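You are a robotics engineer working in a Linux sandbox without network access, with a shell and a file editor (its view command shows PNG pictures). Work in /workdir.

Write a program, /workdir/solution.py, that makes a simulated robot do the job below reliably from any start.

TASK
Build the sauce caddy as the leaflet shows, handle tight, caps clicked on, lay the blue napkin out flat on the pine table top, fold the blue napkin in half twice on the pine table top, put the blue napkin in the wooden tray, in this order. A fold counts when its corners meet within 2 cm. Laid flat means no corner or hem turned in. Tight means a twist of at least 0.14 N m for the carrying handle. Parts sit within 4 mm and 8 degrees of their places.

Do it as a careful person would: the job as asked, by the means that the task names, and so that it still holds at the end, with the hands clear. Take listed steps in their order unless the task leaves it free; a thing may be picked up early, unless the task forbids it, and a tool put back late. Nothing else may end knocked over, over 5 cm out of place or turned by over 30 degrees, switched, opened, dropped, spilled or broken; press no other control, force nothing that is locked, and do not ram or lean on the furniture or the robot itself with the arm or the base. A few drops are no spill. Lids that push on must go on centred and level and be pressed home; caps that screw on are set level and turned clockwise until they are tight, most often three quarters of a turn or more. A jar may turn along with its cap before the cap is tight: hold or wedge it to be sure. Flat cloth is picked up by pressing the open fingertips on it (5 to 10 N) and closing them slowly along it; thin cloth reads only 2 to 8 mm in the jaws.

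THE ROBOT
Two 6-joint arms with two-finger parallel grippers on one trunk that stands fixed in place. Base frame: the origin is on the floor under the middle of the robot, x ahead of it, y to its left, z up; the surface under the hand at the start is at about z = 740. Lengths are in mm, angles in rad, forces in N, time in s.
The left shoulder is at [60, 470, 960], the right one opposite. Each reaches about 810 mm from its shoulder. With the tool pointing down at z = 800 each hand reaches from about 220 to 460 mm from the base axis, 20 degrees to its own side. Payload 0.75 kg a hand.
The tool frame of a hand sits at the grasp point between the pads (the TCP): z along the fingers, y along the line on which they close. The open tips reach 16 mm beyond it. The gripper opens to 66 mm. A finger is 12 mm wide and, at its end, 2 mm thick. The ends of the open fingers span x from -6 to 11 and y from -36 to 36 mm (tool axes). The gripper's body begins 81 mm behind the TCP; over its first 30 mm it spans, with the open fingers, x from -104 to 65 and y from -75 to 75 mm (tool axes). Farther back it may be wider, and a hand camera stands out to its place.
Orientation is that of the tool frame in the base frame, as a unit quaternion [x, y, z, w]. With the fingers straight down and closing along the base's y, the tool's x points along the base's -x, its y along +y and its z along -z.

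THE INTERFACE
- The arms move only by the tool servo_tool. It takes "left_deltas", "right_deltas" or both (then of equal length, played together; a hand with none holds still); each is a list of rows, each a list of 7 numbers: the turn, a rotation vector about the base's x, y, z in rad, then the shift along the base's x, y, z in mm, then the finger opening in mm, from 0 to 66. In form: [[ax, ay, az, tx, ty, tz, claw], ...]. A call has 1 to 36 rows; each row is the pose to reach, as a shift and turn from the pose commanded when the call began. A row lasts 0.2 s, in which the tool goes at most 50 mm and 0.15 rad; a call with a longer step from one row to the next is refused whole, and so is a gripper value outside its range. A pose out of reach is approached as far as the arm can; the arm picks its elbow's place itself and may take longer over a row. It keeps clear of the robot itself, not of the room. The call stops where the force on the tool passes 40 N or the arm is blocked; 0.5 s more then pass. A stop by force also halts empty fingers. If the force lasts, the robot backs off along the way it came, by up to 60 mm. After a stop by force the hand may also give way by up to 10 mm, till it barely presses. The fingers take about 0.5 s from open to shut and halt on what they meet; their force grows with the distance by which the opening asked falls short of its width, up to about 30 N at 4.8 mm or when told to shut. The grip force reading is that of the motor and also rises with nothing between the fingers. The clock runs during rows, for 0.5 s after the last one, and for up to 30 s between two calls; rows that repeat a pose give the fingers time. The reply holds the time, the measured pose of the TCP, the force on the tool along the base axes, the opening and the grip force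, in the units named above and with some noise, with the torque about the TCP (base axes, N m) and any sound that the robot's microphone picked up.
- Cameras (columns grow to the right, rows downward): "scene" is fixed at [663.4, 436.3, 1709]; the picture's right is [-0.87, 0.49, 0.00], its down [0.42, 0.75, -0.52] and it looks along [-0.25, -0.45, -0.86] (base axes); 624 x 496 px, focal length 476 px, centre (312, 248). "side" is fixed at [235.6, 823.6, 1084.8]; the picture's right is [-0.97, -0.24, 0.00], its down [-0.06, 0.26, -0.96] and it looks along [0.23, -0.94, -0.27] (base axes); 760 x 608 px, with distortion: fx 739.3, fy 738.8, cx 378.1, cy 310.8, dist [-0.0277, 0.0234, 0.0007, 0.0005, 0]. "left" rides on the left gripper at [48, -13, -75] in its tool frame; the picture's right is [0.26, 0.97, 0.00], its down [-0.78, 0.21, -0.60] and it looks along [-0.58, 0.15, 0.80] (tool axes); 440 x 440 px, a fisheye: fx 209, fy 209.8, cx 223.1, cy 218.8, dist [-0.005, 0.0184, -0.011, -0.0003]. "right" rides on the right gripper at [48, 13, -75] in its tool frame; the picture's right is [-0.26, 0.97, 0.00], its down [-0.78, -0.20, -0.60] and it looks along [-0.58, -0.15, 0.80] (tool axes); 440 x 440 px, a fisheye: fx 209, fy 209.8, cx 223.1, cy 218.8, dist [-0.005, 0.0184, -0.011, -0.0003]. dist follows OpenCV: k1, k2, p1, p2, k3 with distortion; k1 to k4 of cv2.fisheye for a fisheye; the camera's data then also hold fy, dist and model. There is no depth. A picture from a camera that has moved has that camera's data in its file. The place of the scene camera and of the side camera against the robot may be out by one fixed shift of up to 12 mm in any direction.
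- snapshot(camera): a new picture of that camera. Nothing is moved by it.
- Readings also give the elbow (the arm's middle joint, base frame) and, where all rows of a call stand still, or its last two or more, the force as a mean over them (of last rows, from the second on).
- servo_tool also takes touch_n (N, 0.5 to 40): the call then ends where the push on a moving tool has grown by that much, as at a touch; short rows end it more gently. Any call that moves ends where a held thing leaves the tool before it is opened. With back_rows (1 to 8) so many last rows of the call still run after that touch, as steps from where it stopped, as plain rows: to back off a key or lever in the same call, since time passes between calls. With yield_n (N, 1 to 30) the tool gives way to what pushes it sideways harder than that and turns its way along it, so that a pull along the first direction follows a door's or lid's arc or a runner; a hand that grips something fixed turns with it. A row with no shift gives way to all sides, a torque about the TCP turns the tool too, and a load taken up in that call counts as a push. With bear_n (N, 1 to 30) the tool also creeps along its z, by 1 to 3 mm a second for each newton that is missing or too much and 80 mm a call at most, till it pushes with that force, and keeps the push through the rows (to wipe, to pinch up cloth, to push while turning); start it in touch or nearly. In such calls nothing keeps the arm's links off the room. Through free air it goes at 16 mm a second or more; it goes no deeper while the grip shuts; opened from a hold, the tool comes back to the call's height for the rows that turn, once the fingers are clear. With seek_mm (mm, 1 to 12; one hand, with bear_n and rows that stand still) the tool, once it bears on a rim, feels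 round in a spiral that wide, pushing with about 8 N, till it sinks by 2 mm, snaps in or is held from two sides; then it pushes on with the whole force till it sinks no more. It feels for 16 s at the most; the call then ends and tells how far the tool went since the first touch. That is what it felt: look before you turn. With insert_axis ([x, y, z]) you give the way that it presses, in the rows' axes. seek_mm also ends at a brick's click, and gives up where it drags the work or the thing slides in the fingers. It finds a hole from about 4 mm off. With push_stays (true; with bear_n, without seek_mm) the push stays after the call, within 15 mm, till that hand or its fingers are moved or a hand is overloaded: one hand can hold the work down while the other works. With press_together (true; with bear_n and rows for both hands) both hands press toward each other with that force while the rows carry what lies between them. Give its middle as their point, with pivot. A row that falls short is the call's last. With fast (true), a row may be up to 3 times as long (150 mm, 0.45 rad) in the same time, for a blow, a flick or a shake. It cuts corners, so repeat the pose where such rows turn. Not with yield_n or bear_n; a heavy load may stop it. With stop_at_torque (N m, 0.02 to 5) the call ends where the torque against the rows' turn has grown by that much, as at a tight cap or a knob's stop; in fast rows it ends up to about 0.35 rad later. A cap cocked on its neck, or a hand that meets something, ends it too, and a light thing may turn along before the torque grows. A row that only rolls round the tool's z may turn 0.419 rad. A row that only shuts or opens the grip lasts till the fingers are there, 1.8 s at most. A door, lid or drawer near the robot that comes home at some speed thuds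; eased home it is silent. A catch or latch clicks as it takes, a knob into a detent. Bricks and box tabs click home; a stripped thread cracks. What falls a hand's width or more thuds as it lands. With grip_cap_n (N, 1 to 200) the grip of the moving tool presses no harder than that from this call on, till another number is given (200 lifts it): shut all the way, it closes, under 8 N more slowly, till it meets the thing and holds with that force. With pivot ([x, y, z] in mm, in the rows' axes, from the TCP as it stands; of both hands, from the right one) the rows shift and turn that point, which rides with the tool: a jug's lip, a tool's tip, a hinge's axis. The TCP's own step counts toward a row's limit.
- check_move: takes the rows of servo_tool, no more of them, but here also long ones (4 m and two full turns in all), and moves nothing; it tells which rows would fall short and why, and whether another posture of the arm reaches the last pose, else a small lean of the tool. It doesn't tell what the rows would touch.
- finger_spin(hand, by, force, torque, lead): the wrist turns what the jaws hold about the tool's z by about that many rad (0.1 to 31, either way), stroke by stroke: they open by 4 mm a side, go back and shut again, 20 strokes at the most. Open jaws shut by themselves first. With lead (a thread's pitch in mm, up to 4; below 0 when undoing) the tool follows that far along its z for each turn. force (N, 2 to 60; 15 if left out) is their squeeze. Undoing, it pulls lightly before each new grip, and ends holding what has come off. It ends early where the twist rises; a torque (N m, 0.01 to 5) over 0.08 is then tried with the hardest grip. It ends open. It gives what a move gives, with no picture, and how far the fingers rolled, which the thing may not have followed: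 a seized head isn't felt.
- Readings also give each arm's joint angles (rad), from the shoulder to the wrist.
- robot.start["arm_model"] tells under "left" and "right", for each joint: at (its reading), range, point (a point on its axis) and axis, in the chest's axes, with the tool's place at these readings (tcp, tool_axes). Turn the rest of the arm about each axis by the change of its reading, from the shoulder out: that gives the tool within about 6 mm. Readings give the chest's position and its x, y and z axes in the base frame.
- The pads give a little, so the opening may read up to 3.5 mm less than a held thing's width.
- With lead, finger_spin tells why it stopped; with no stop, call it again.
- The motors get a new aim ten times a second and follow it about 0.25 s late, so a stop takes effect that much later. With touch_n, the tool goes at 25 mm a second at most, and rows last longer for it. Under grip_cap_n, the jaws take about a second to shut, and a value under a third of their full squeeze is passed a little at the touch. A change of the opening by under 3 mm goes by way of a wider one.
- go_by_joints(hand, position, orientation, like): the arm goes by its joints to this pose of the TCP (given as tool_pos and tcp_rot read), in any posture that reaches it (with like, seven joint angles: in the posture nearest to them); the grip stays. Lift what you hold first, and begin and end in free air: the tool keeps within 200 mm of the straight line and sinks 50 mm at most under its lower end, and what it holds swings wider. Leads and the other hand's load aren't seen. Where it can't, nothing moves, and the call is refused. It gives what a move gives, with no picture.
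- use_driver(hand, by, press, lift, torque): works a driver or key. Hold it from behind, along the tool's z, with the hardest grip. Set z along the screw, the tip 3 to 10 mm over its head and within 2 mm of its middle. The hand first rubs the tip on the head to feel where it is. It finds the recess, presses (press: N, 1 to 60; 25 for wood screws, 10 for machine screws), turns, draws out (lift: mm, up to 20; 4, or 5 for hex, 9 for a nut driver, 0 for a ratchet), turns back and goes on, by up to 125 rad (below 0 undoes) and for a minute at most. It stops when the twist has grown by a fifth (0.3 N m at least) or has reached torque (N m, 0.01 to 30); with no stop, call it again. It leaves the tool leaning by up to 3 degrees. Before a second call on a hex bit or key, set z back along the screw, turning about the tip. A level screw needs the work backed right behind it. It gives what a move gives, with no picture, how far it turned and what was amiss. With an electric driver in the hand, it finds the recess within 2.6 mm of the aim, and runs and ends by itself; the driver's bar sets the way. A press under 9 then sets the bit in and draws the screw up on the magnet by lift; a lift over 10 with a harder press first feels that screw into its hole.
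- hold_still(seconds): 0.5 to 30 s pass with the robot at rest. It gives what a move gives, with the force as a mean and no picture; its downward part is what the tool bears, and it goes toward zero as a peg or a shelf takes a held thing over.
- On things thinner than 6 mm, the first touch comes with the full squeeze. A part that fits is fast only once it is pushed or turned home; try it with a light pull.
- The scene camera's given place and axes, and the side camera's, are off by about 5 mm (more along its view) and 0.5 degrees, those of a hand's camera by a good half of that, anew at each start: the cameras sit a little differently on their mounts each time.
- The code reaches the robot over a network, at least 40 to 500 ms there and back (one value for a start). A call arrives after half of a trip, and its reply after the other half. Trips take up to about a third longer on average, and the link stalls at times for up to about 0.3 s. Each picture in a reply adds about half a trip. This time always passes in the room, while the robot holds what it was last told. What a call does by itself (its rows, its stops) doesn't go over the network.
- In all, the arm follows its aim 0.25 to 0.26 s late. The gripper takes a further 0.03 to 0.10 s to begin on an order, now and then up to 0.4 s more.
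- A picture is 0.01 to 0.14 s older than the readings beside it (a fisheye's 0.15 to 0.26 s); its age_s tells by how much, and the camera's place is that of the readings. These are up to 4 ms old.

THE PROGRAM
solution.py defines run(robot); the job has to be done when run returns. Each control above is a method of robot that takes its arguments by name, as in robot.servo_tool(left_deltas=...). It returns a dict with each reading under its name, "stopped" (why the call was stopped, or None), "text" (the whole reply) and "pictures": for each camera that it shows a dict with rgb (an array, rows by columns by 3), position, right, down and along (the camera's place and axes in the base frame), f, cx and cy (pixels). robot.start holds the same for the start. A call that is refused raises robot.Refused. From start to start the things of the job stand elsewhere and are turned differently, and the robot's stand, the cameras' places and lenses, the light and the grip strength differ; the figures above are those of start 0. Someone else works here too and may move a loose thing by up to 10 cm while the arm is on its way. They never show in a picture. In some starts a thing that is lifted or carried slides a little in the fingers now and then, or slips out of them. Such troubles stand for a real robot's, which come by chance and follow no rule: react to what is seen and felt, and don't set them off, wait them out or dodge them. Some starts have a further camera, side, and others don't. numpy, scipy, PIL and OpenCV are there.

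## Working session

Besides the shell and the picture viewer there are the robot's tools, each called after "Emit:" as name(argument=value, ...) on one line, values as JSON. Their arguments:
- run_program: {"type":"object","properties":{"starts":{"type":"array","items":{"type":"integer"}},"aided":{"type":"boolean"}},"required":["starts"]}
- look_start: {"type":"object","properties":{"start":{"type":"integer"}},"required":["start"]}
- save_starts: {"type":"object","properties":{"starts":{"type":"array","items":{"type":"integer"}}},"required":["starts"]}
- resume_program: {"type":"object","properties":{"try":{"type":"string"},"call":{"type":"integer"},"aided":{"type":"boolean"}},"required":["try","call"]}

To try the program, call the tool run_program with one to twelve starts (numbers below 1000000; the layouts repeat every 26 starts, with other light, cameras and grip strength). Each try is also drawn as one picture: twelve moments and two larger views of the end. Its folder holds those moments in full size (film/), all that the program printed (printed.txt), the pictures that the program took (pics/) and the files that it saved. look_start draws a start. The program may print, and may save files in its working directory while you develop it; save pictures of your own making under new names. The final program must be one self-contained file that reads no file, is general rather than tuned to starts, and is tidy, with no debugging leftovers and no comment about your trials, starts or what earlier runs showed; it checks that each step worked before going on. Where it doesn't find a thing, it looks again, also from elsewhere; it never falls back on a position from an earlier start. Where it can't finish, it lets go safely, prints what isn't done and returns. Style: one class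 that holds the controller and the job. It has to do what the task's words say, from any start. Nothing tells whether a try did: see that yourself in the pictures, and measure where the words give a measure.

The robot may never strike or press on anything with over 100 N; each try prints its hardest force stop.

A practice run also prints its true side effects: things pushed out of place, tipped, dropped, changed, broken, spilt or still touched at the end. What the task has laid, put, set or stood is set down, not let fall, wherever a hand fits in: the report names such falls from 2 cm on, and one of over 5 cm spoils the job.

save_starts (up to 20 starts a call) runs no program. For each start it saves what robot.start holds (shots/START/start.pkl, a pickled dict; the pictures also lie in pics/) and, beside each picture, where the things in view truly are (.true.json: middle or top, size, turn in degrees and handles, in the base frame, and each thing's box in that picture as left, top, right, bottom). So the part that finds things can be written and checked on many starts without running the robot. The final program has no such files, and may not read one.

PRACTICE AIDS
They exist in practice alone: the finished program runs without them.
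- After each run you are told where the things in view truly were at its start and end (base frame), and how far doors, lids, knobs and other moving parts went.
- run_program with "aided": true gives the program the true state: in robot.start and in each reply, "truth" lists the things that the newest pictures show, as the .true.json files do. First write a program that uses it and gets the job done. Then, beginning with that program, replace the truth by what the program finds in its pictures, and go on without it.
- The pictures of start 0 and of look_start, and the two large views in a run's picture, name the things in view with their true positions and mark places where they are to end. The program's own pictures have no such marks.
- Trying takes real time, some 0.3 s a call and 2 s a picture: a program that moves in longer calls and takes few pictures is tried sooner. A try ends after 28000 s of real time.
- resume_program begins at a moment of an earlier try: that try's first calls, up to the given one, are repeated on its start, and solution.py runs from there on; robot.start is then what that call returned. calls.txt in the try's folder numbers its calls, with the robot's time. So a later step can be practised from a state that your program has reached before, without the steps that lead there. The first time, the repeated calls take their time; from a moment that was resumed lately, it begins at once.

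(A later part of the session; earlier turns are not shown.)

View /workdir/v/a.png

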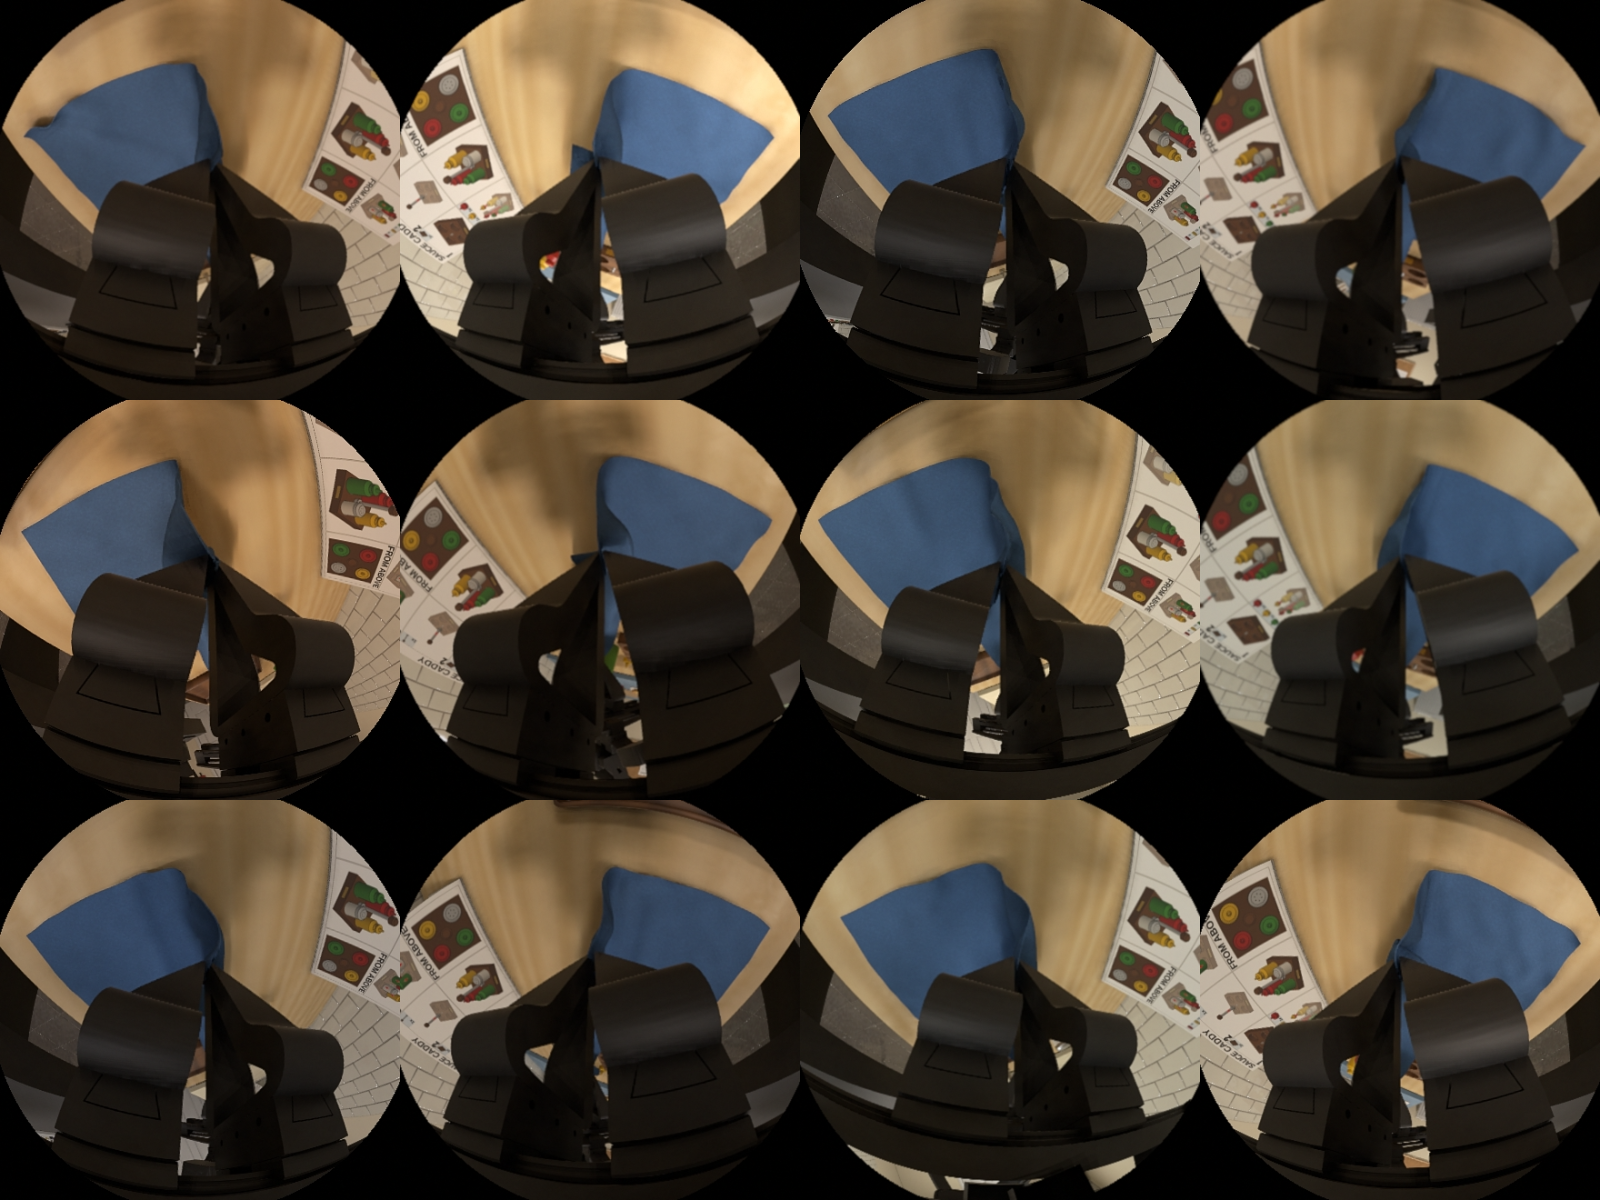

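```bash
cd /workdir/dev; python3 f2.py 95 | awk '/^==/{p=($2 ~ /start(8|216|242)$/)} p' | cut -c1-170 | head -50; cat q3.py; cat q6.py; cat ed.py
```

```text
== 095_start8 A
   view  (0,0,14) (26,8,23) (274,-14,9) (288,1,5) 
       AIM left [2.2 4.8 0. ] -4.9        LANDED[5.9, -4.5, 0.5, 0.036]       SHUT[-2.9, -18.8, 0.7, 0.101]
   shut  (10,-2,14) (35,7,22) (265,-24,5) (271,-28,12) | (274,-31,3) (281,-100,5) g2.6 2.2
   lying (5,-4,14) (31,4,23) (249,-26,25) (256,-30,31) | (258,-33,22) (271,-102,5) g2.6 2.0
   up    (2,-4,13) (28,4,22) (133,-23,105) (133,-26,114) | (140,-31,107) (146,-110,98) g2.5 2.0
   down  (2,-5,14) (28,5,21) (26,-21,16) (20,-26,24) | (27,-31,16) (27,-98,16) g2.5 2.0
   open  (-2,-2,5) (23,10,19) (22,-14,12) (14,-15,19) | (31,-30,15) (36,-96,20) g34.0 34.1
   wiped (0,-3,12) (26,8,21) (21,-12,9) (13,-10,15) | (43,66,72) (46,-199,74) g34.0 34.1
   off   (-6,-1,9) (18,16,17) (14,-8,8) (3,-7,14) | (9,-5,79) (18,-730,319) g61.5 34.1
== 095_start216 A
   view  (0,0,1) (4,3,7) (284,-11,19) (295,-8,1) 
       AIM left [-6.  -7.6  0. ] 9.6        LANDED[-0.8, 2.3, 0.3, 0.04]       SHUT[-10.6, -14.2, 0.5, 0.096]
   shut  (15,-2,1) (19,0,7) (267,-33,20) (275,-26,0) | (267,-31,3) (289,-108,5) g2.3 2.0
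   lying (12,-2,1) (15,0,8) (260,-35,53) (267,-27,34) | (259,-34,36) (278,-109,9) g2.0 2.0
   up    (13,-1,1) (17,1,7) (136,-24,120) (150,-19,100) | (144,-28,105) (156,-102,114) g2.0 2.0
   down  (12,-2,1) (17,0,6) (33,-21,29) (55,-23,17) | (44,-27,15) (44,-102,16) g2.0 1.9
   open  (11,-2,1) (16,0,5) (30,-24,26) (66,-28,24) | (49,-27,16) (53,-102,18) g34.0 33.6
   wiped (11,-2,1) (15,0,6) (22,-19,14) (39,-26,31) | (60,67,73) (81,-207,73) g34.1 33.5
   off   (8,2,1) (12,5,5) (17,-13,13) (17,-17,24) | (20,-7,82) (21,-733,320) g62.3 33.5
   brushed (3,1,1) (7,4,5) (14,-15,9) (9,-10,24) | (17,462,303) (59,-107,75) g65.9 65.8
   mended (-43,24,-10) (-44,29,-1) (-43,8,14) (-46,11,30) | (13,1,78) (16,-734,305) g61.7 61.6
== 095_start242 B
   view  (0,0,12) (-4,-46,25) (268,-59,3) (280,3,1) 
       AIM left [2.  3.6 0. ] -3.9        LANDED[2.0, 1.6, -0.1, 0.036]       SHUT[-2.5, -13.8, 0.4, 0.097]
   shut  (9,-7,12) (7,-52,25) (275,-59,14) (264,-25,0) | (266,-28,2) (277,-114,5) g0.0 4.1
       AIM left [ -8.6 -14.1   0. ] 16.2        LANDED[10.8, -8.7, 1.7, 0.043]       SHUT[2.6, -22.8, 0.2, 0.128]
   shut  (9,-6,12) (7,-51,25) (270,-76,21) (257,-52,0) | (260,-54,2) (266,-121,6) g2.0 2.3
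   lying (10,-6,12) (7,-49,25) (253,-72,29) (236,-53,9) | (239,-54,10) (265,-121,6) g2.1 2.3
   up    (4,-6,12) (1,-50,25) (110,-136,54) (124,-52,97) | (126,-52,99) (139,-124,105) g2.1 1.9
   down  (4,-6,12) (1,-49,26) (70,-136,6) (26,-52,35) | (28,-51,35) (23,-124,29) g2.1 1.9
   open  (4,-6,13) (-4,-59,12) (71,-136,5) (38,-60,30) | (30,-48,31) (28,-126,27) g33.5 34.0
   wiped (3,-5,10) (-6,-60,3) (71,-136,7) (-18,-17,6) | (56,42,98) (40,-223,87) g33.5 34.0
   off   (4,-3,7) (-5,-60,3) (73,-135,7) (-17,-13,3) | (1,-16,81) (19,-751,320) g61.9 34.0
from q import *
import sol
sol.cloth_at=lambda *a:np.zeros(1)
def F(n):
    j=fake('079_start8',n);j.measure_corners=lambda c:[0,0,0];j.look_past_arms=lambda n:0;j.say=lambda *a:a[0] in('INSETS','TILT','MISS') and print(*a)
    ap=j.follow
    def f(tr,*a,**k):
        if len(tr)>1:print('      apart',round(min(999,j.apart(tr))),'clear',[int(j.clearance(h,t,30.).min()) for h,t in tr.items()],'q4',[abs(np.array(t)[:,3]).max().round(1) for t in tr.values()])
        return ap(tr,*a,**k)
    j.follow=f;return j
j=F(220);print(j.fold_across(box(270,560,-165,125)))
j=F(233);print(j.fold_along(box(265,555,-3,142)))
exec(open('q3.py').read().split('j=F(220)')[0])
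for b in ((265,555,-3,142),(250,540,-3,132),(280,570,-10,130),(265,555,-60,80),(265,555,20,155)):
    j=F(233);j.hang=lambda t:0;print(j.fold_along(box(*b)))
for b in ((245,535,-215,75),(295,585,-145,145)):
    j=F(220);j.hang=lambda t:0;print(j.fold_across(box(*b)))
import glob
def rep(a,b,n=1):
    fs=[f for f in glob.glob('/workdir/src/*.py') if a in open(f).read()]
    assert len(fs)==1,(fs,a[:80]);s=open(fs[0]).read();assert n==0 or s.count(a)==n,(s.count(a),a[:80])
    open(fs[0],'w').write(s.replace(a,b))
def span(a,z,b):
    """replace from the start of a up to (not including) z"""
    fs=[f for f in glob.glob('/workdir/src/*.py') if a in open(f).read()]
    assert len(fs)==1,(fs,a[:80]);s=open(fs[0]).read();assert s.count(a)==1,a
    i=s.index(a);k=len(s) if z is None else s.index(z,i+len(a))
    open(fs[0],'w').write(s[:i]+b+s[k:])
def fn(b):
    """replace the function or method of the same name"""
    import re
    m=re.search(r'^( *)def (\w+)\(',b,re.M);ind,name=m.groups();a=f'\n{ind}def {name}('
    fs=[f for f in glob.glob('/workdir/src/*.py') if a in open(f).read()];assert len(fs)==1,(fs,name)
    s=open(fs[0]).read();i=s.index(a)+1
    e=re.search(r'\n\n+(?= {0,%d}\S)|\n*\Z'%len(ind),s[i:])
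    open(fs[0],'w').write(s[:i]+b.strip('\n')+s[i+e.start():])
```

```bash
cd /workdir/dev; python3 ov.py 95 | cut -c1-420; python3 ov.py 94 | cut -c1-520; cat ov.py
```

```text
8: A built@138 19% T 24% S 52% S 97% h 98% h 97% 94% h 97% h 98% S 89% 89%
     across@529#268 e29 [20.5 0.16] mend e27 [18.7 0.36]
     along@655#341 e28 ly0.00 e30 [12.6 0.08] end@769 real 1153
34: B built@143 19% T 30% S 68% S 97% h 97% h 97%
     across@371#180 e52 [10.1 0.51] mend e5 [8.5 0.03]
     along@492#247 e6 ly0.00 LOST e162 end@590 real 912
60: A built@147 19% T 24% S 62% S 97% h 96% h 97%
     across@387#175 e78 [10.5 0.56] mend e18 [10.7 0.04]
     along@514#245 e18 ly0.00 LOST e155 end@611 real 934
86: B built@154 19% T 28% S 54% S 99% h 98% h 99%
     across@412#180 e9 [5.5 0.03]
     along@503#225 e10 ly0.00 LOST e136 end@607 real 992
112: A built@152 19% T 26% S 51% S 58% S 63% S 85% 85% end@491 real 809
138: B built@139 19% T 25% SLIP S 56% S 94% h 95% h 96%
     across@374#176 e10 [6.0 0.04]
     along@452#221 e9 ly0.00 LOST e121 end@546 real 900
164: A built@138 19% T 25% S 71% S 97% h 97% h 97%
     across@397#193 e15 [9.0 0.03]
     along@469#239 e15 ly0.00 LOST e94 end@560 real 902
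190: B built@142 19% T 26% S 57% S 30% S 51% S 93% h 95% 95%
     across@499#233 e81 [10.9 0.39] mend e48 [18.6 0.42]
     along@627#308 e46 ly0.00 LOST e146 end@719 real 1190
216: A built@147 19% T 26% S 73% S 98% h 98% h 98%
     across@432#192 e70 [11.3 0.58] mend e21 [13.9 0.09]
     along@567#264 e21 ly0.00 e31 [18.0 0.47] mend e42 [20.2 0.39] end@776 real 1162
242: B SLIP built@191 20% T 28% S 54% S 97% h 95% h 95%
     across@461#186 e58 [113.5 0.09]
     along@537#226 e63 ly0.00 e151 [10.4 0.19] end@689 real 978
268: A built@143 19% T 26% S 54% S 98% h 97% h 96%
     across@352#166 e14 [9.2 0.05]
     along@426#210 e14 ly0.00 LOST e153 end@525 real 843
294: B built@148 19% T 26% S 62% S 96% h 96% h 97%
     across@396#180 e24 [8.2 0.08]
     along@449#217 e23 ly0.00 LOST e83 end@544 real 880
27: A built@605 28% T 41% S 68% S 95% h 95% h 94%
     across@814#402 e15 [9.1 0.04]
     along@886#445 e15 ly0.00 e23 [5.1 0.03]
     into_tray@986#504 e29 [23.3 0.03] end@1046 real 1245
28: B SLIP SLIP built@787 24% T 44% S 97% h 97% h 97%
     across@950#453 e20 [9.2 0.02]
     along@1023#495 e20 ly0.00 LOST e199 [115.3 0.56] e199 
   shake T 36% S 79% S 97% h 97% h 97%
     across@1341#641 e98 end@1409 real 1602
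29: B built@622 21% T 31% S 60% S 95% h 96% h 97%
     across@848#413 e61 [9.3 0.51] mend e12 [8.9 0.05]
     along@958#479 e13 ly0.12 e90 [5.1 0.34] mend e79 [7.2 0.24] 
   shake T 27% 27% 27% T T 62% S 78% S 94% h 97% h 97% end@1398 real 1756
30: A built@550 31% T 46% S 80% S 79% S 99% h 98% h 98%
     across@817#389 e55 [7.7 0.45] mend e3 [5.6 0.03]
     along@932#458 e3 ly0.19 LOST e211 [107.2 0.4] e211 
   shake T 58% S 69% S 96% h 96% h 95%
     across@1248#613 e19 [8.2 0.33] mend e20 [8.8 0.1]
     along@1360#680 e22 end@1388 real 1727
35: B built@542 20% T 35% S 79% S 83% h 85% h 85% S 98% h 99% h 99%
     across@943#466 e4 [7.0 0.06]
     along@1009#509 e4 ly0.19 e151 [11.9 0.48] mend e125 [14.6 0.84] 
   shake T 27% T 25% 25% S 29% SLIP S 52% end@1402 real 1843
36: A built@644 21% T 44% S 86% h 87% h 87% S 97% h 98% h 97%
     across@956#414 e3 [7.3 0.03]
     along@1071#474 e5 ly0.00 e29 [10.0 0.05]
     into_tray@1190#535 e33 [15.5 0.17] end@1262 real 1453
41: A built@542 22% T 36% S 55% S 96% h 97% h 97%
     across@761#362 e15 [7.0 0.02]
     along@831#405 e16 ly0.40 e77 [5.5 0.42] mend e23 [4.0 0.03]
     into_tray@1022#500 e21 e21 [24.5 0.06] 
   shake T 31% T 29% T 28% S 45% S 93% end@1401 real 1807
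44: B built@623 19% T 31% T 34% S SLIP 39% S 92% h 95% h 95% S 89% h 89% h 88% S 97% h 99% h 98%
     across@1146#552 e13 [7.3 0.03]
     along@1229#602 e13 ly0.00 e48 [15.1 0.35] mend e44 end@1406 real 1750
45: A built@584 23% T 37% 37% S 60% S 92% h 95% h 96%
     across@851#376 e59 [21.5 0.28] mend e29 [11.0 0.02]
     along@993#452 e30 ly0.00 LOST e195 [81.7 0.3] e195 
   shake T 46% S 85% h 85% h 88% S 93% h 92% h 95% S 96% end@1445 real 1782
46: A built@610 15% T T 47% T 36% T 38% T 42% T T 38% T T 37% 37% T 32% 32% T 46% 46% S 67% 67% T 39% T SLIP 41% T T 31% T 51% T 40% end@1395 real 1736
48: B SLIP built@685 21% T 53% S 71% S 97% h 96% h 94%
     across@942#392 e69 [6.8 0.17]
     along@1026#433 e68 ly0.00 e135 [4.6 0.1]
     into_tray@1149#492 e138 [23.0 0.1] end@1223 real 1350
51: A built@724 20% T 40% S 61% S 96% h 94% h 95% S 96% h 95% h 95%
     across@1056#495 e19 [10.0 0.56] mend e18 [9.3 0.53] 
   shake T 24% 24% T 28% 28% T 29% 29% end@1399 real 1612
import sys,glob,re,numpy as np
for d in sorted(glob.glob(f'/workdir/runs/{int(sys.argv[1]):03d}_start*'),key=lambda d:int(d.split('start')[1])):
    o=d[23:]+': ';step=''
    for l in open(d+'/log.txt'):
        t=re.match(r'(\d+) t(\d+)',l)
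        if m:=re.search(r'VAR (\w)',l):o+=m[1]
        if 'BUILT' in l:o+=f' built@{t[2]}'
        if m:=re.search(r'STEP (\w+)',l):step=m[1];o+=f'\n     {step[5:]}@{t[2]}#{t[1]}'
        if m:=re.search(r'NAP (\w+) (\[\[.*?\]\]) open (\d+)',l):
            C=np.array(eval(m[2]),float);D=np.sort(np.linalg.norm(C[:,None]-C,axis=2),1)
            o+=' '+(m[3]+'%' if not step else 'e%d'%(D[:,1].max() if D.max()>240 else D.max()))
        if m:=re.search(r'UNTIDY (\S+) (\S+)',l):o+=f' [{m[1]} {m[2]}]'*(not o.endswith(']'))
        if m:=re.search(r'LYING (\S+)',l):o+=' ly%.2f'%float(m[1])
        if 'LOST' in l:o+=' LOST'
        if '> mend' in l:o+=' mend'
        if '> shake_out' in l:o+=' \n   shake'*bool(step)+' T';step=''
        if '> spread' in l:o+=' S';step=''
        if '> smooth_hem' in l:o+=' h'
        if 'STOP' in l and 'leaves' in l or 'left the' in l:o+=' SLIP'
        if 'END' in l:o+=' end@'+t[2]+' real '+l.split()[-3]
    print(o)
```

```bash
cd /workdir/dev; for a in 51:560 46:0; do s=${a%:*}; n=${a#*:}; echo == $s; awk -v n=$n '$1+0>=n' ../runs/094_start$s/log.txt | awk '/BUILT/{f=1} f||'$n'>0' | grep -E "PAIR|NIP|AIM|= (take|hover|aim|trail|spread)|> shake|FLAW|  <" | cut -c1-150 | head -60; done; python3 tv.py 94 200 8 46 51 35 29; cat tv.py
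```

```text
== 51
564 t1185 = hover True gaps 0.0 0.0
575 t1202 > shake_out (rec)
578 t1213 = hover True gaps 30.3 66.4
579 t1213 AIM left [-5.7  3.1  0. ] -6.3 dip 0.03 30.0 40
585 t1223 NIP [(0.006, 30.0, False)]
587 t1225 AIM left [ 14.3 -11.8   0. ] 18.5 dip 0.05 37.0 40
593 t1241 NIP [(0.001, 37.0, False)]
595 t1243 AIM left [13.6 -9.4  0. ] 16.4 dip 0.01 44.0 40
601 t1259 NIP [(0.006, 44.0, True)]
601 t1259 = take True gaps 2.4 66.4
605 t1274 = trail True gaps 2.8 66.4
615 t1287 FLAW 194.26785052794577 [237.  81. 252.  61.] [ 0. 33.  2.  7.] 0.19411034244998268
615 t1287 PAIR 1.23 [[302.0, 234.0], [360.0, 22.0]] 2.0590910871765815
615 t1287 PAIR 0.09 [[345.0, 276.0], [360.0, 22.0]] 1.026952667432818
615 t1287 PAIR 0.06 [[447.0, 54.0], [345.0, 276.0]] 1.8556365578883238
615 t1287 > shake_out (rec)
618 t1300 = hover True gaps 30.0 66.4
619 t1300 AIM left [-0.4 -7.1  0. ] -5.1 dip 0.03 30.0 12.0
625 t1311 NIP [(0.006, 30.0, True)]
625 t1311 = take True gaps 1.6 66.4
629 t1326 = trail True gaps 1.5 66.4
639 t1339 FLAW 182.29637607999675 [263. 158. 207.  76.] [ 1. 61. 17. 16.] 0.23933591258667888
639 t1339 PAIR 0.12 [[412.0, 41.0], [392.0, 265.0]] 1.3406379121827448
639 t1339 > shake_out (rec)
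642 t1350 = hover True gaps 29.6 66.4
643 t1350 AIM left [-5.6 -4.4  0. ] -6.6 dip 0.03 30.0 12.0
649 t1366 NIP [(0.006, 30.0, True)]
649 t1366 = take True gaps 2.3 66.4
653 t1381 = trail True gaps 2.3 66.4
== 46
299 t623 FLAW 217.98980047311665 [153.  60. 126.  98.] [5. 0. 5. 2.] 0.10449408710155937
299 t623 > shake_out (rec)
299 t623 > shake_out (rec)
302 t636 = hover True gaps 29.7 65.7
303 t636 AIM left [0.9 6.9 0. ] -6.6 dip 0.03 30.0 12.0
310 t652 NIP [(0.006, 30.0, True)]
310 t652 = take True gaps 1.9 65.7
314 t667 = trail True gaps 1.9 65.7
320 t678 FLAW 134.69964213021441 [401. 157. 271. 147.] [33. 47. 54. 11.] 0.4191457963969678
320 t678 > shake_out (rec)
323 t690 = hover True gaps 30.0 65.7
324 t690 AIM left [-1.1  8.9  0. ] -8.9 dip 0.03 30.0 12.0
330 t705 NIP [(0.006, 30.0, True)]
330 t705 = take True gaps 2.4 65.7
334 t719 = trail True gaps 2.3 65.7
340 t730 FLAW 160.56216353109505 [314.  98. 337. 110.] [31.  8.  6. 25.] 0.32144293777141864
340 t730 PAIR 1.02 [[433.0, 50.0], [472.0, 343.0]] inf
340 t730 > shake_out (rec)
343 t744 = hover True gaps 30.1 65.7
344 t744 AIM left [ 1.7 15.6  0. ] -12.3 dip 0.03 30.0 12.0
350 t760 NIP [(0.006, 30.0, True)]
350 t760 = take True gaps 3.0 65.7
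354 t774 = trail True gaps 2.9 65.7
360 t794 FLAW 157.35281324465186 [315. 129. 310. 106.] [12.  7. 17. 19.] 0.33356714996464853
360 t794 PAIR 1.66 [[445.0, 86.0], [474.0, 372.0]] inf
360 t794 PAIR 0.28 [[411.0, 88.0], [474.0, 372.0]] inf
360 t794 > shake_out (rec)
363 t809 = hover True gaps 29.8 65.7
364 t809 AIM left [ 2.7 11.6  0. ] -8.5 dip 0.03 30.0 12.0
370 t819 NIP [(0.006, 30.0, True)]
370 t819 = take True gaps 3.0 65.7
374 t834 = trail True gaps 2.5 65.7
380 t844 FLAW 147.07957533413494 [328. 208. 359. 101.] [ 14.  11. 112.  11.] 0.3723771598488235
380 t844 PAIR 1.51 [[446.0, 87.0], [455.0, 379.0]] inf
380 t844 PAIR 0.31 [[410.0, 88.0], [455.0, 379.0]] inf
380 t844 > shake_out (rec)
380 t844 > shake_out (rec)
383 t858 = hover True gaps 29.9 65.7
384 t858 AIM left [5.9 6.2 0. ] -4.3 dip 0.03 30.0 12.0
390 t869 NIP [(0.006, 30.0, True)]
390 t869 = take True gaps 2.8 65.7
394 t883 = trail True gaps 2.8 65.7
400 t894 FLAW 158.4901423325327 [406. 190. 267.  55.] [ 6. 60. 26.  7.] 0.329270573410432
400 t894 > shake_out (rec)
400 t894 > shake_out (rec)
403 t907 = hover True gaps 30.0 65.7
404 t907 AIM left [ 6.5 12.   0. ] -12.1 dip 0.03 30.0 12.0
410 t917 NIP [(0.006, 30.0, True)]
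410 t917 = take True gaps 2.1 65.7
414 t934 = trail True gaps 2.1 65.7
424 t948 FLAW 161.65333549065448 [345. 109. 325. 127.] [38. 13. 56. 14.] 0.31732073259086074
424 t948 PAIR 0.67 [[381.0, -112.0], [428.0, 108.0]] inf
424 t948 PAIR 0.05 [[381.0, -112.0], [401.0, 207.0]] inf
424 t948 > shake_out (rec)
427 t961 = hover True gaps 29.6 65.7
428 t961 AIM left [4.7 4.6 0. ] -4.0 dip 0.03 30.0 12.0
434 t972 NIP [(0.006, 30.0, True)]
434 t972 = take True gaps 2.2 65.7
438 t988 = trail True gaps 2.1 65.7
448 t1012 FLAW 172.4079932027253 [253. 237. 398. 114.] [47.  5. 92.  4.] 0.27669202567859336
"""tv.py run size n [starts]: last n top views per start"""
import sys,glob,cv2,numpy as np
sz=int(sys.argv[2]);n=int(sys.argv[3]);rows=[]
for d in sorted(glob.glob(f'/workdir/runs/{int(sys.argv[1]):03d}_start*'),key=lambda d:int(d.split('start')[1])):
    s=d.split('start')[1]
    if sys.argv[4:] and s not in sys.argv[4:]:continue
    T=[cv2.resize(cv2.imread(f)[30:-30,30:-30],(sz,sz),interpolation=cv2.INTER_AREA) for f in sorted(glob.glob(d+'/top_*.png'))][-n:]
    T+=[0*T[0]]*(n-len(T));r=np.hstack(T);cv2.putText(r,s,(2,12),0,.45,(0,0,200));rows.append(r)
cv2.imwrite('/workdir/v/a.png',np.vstack(rows))
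```

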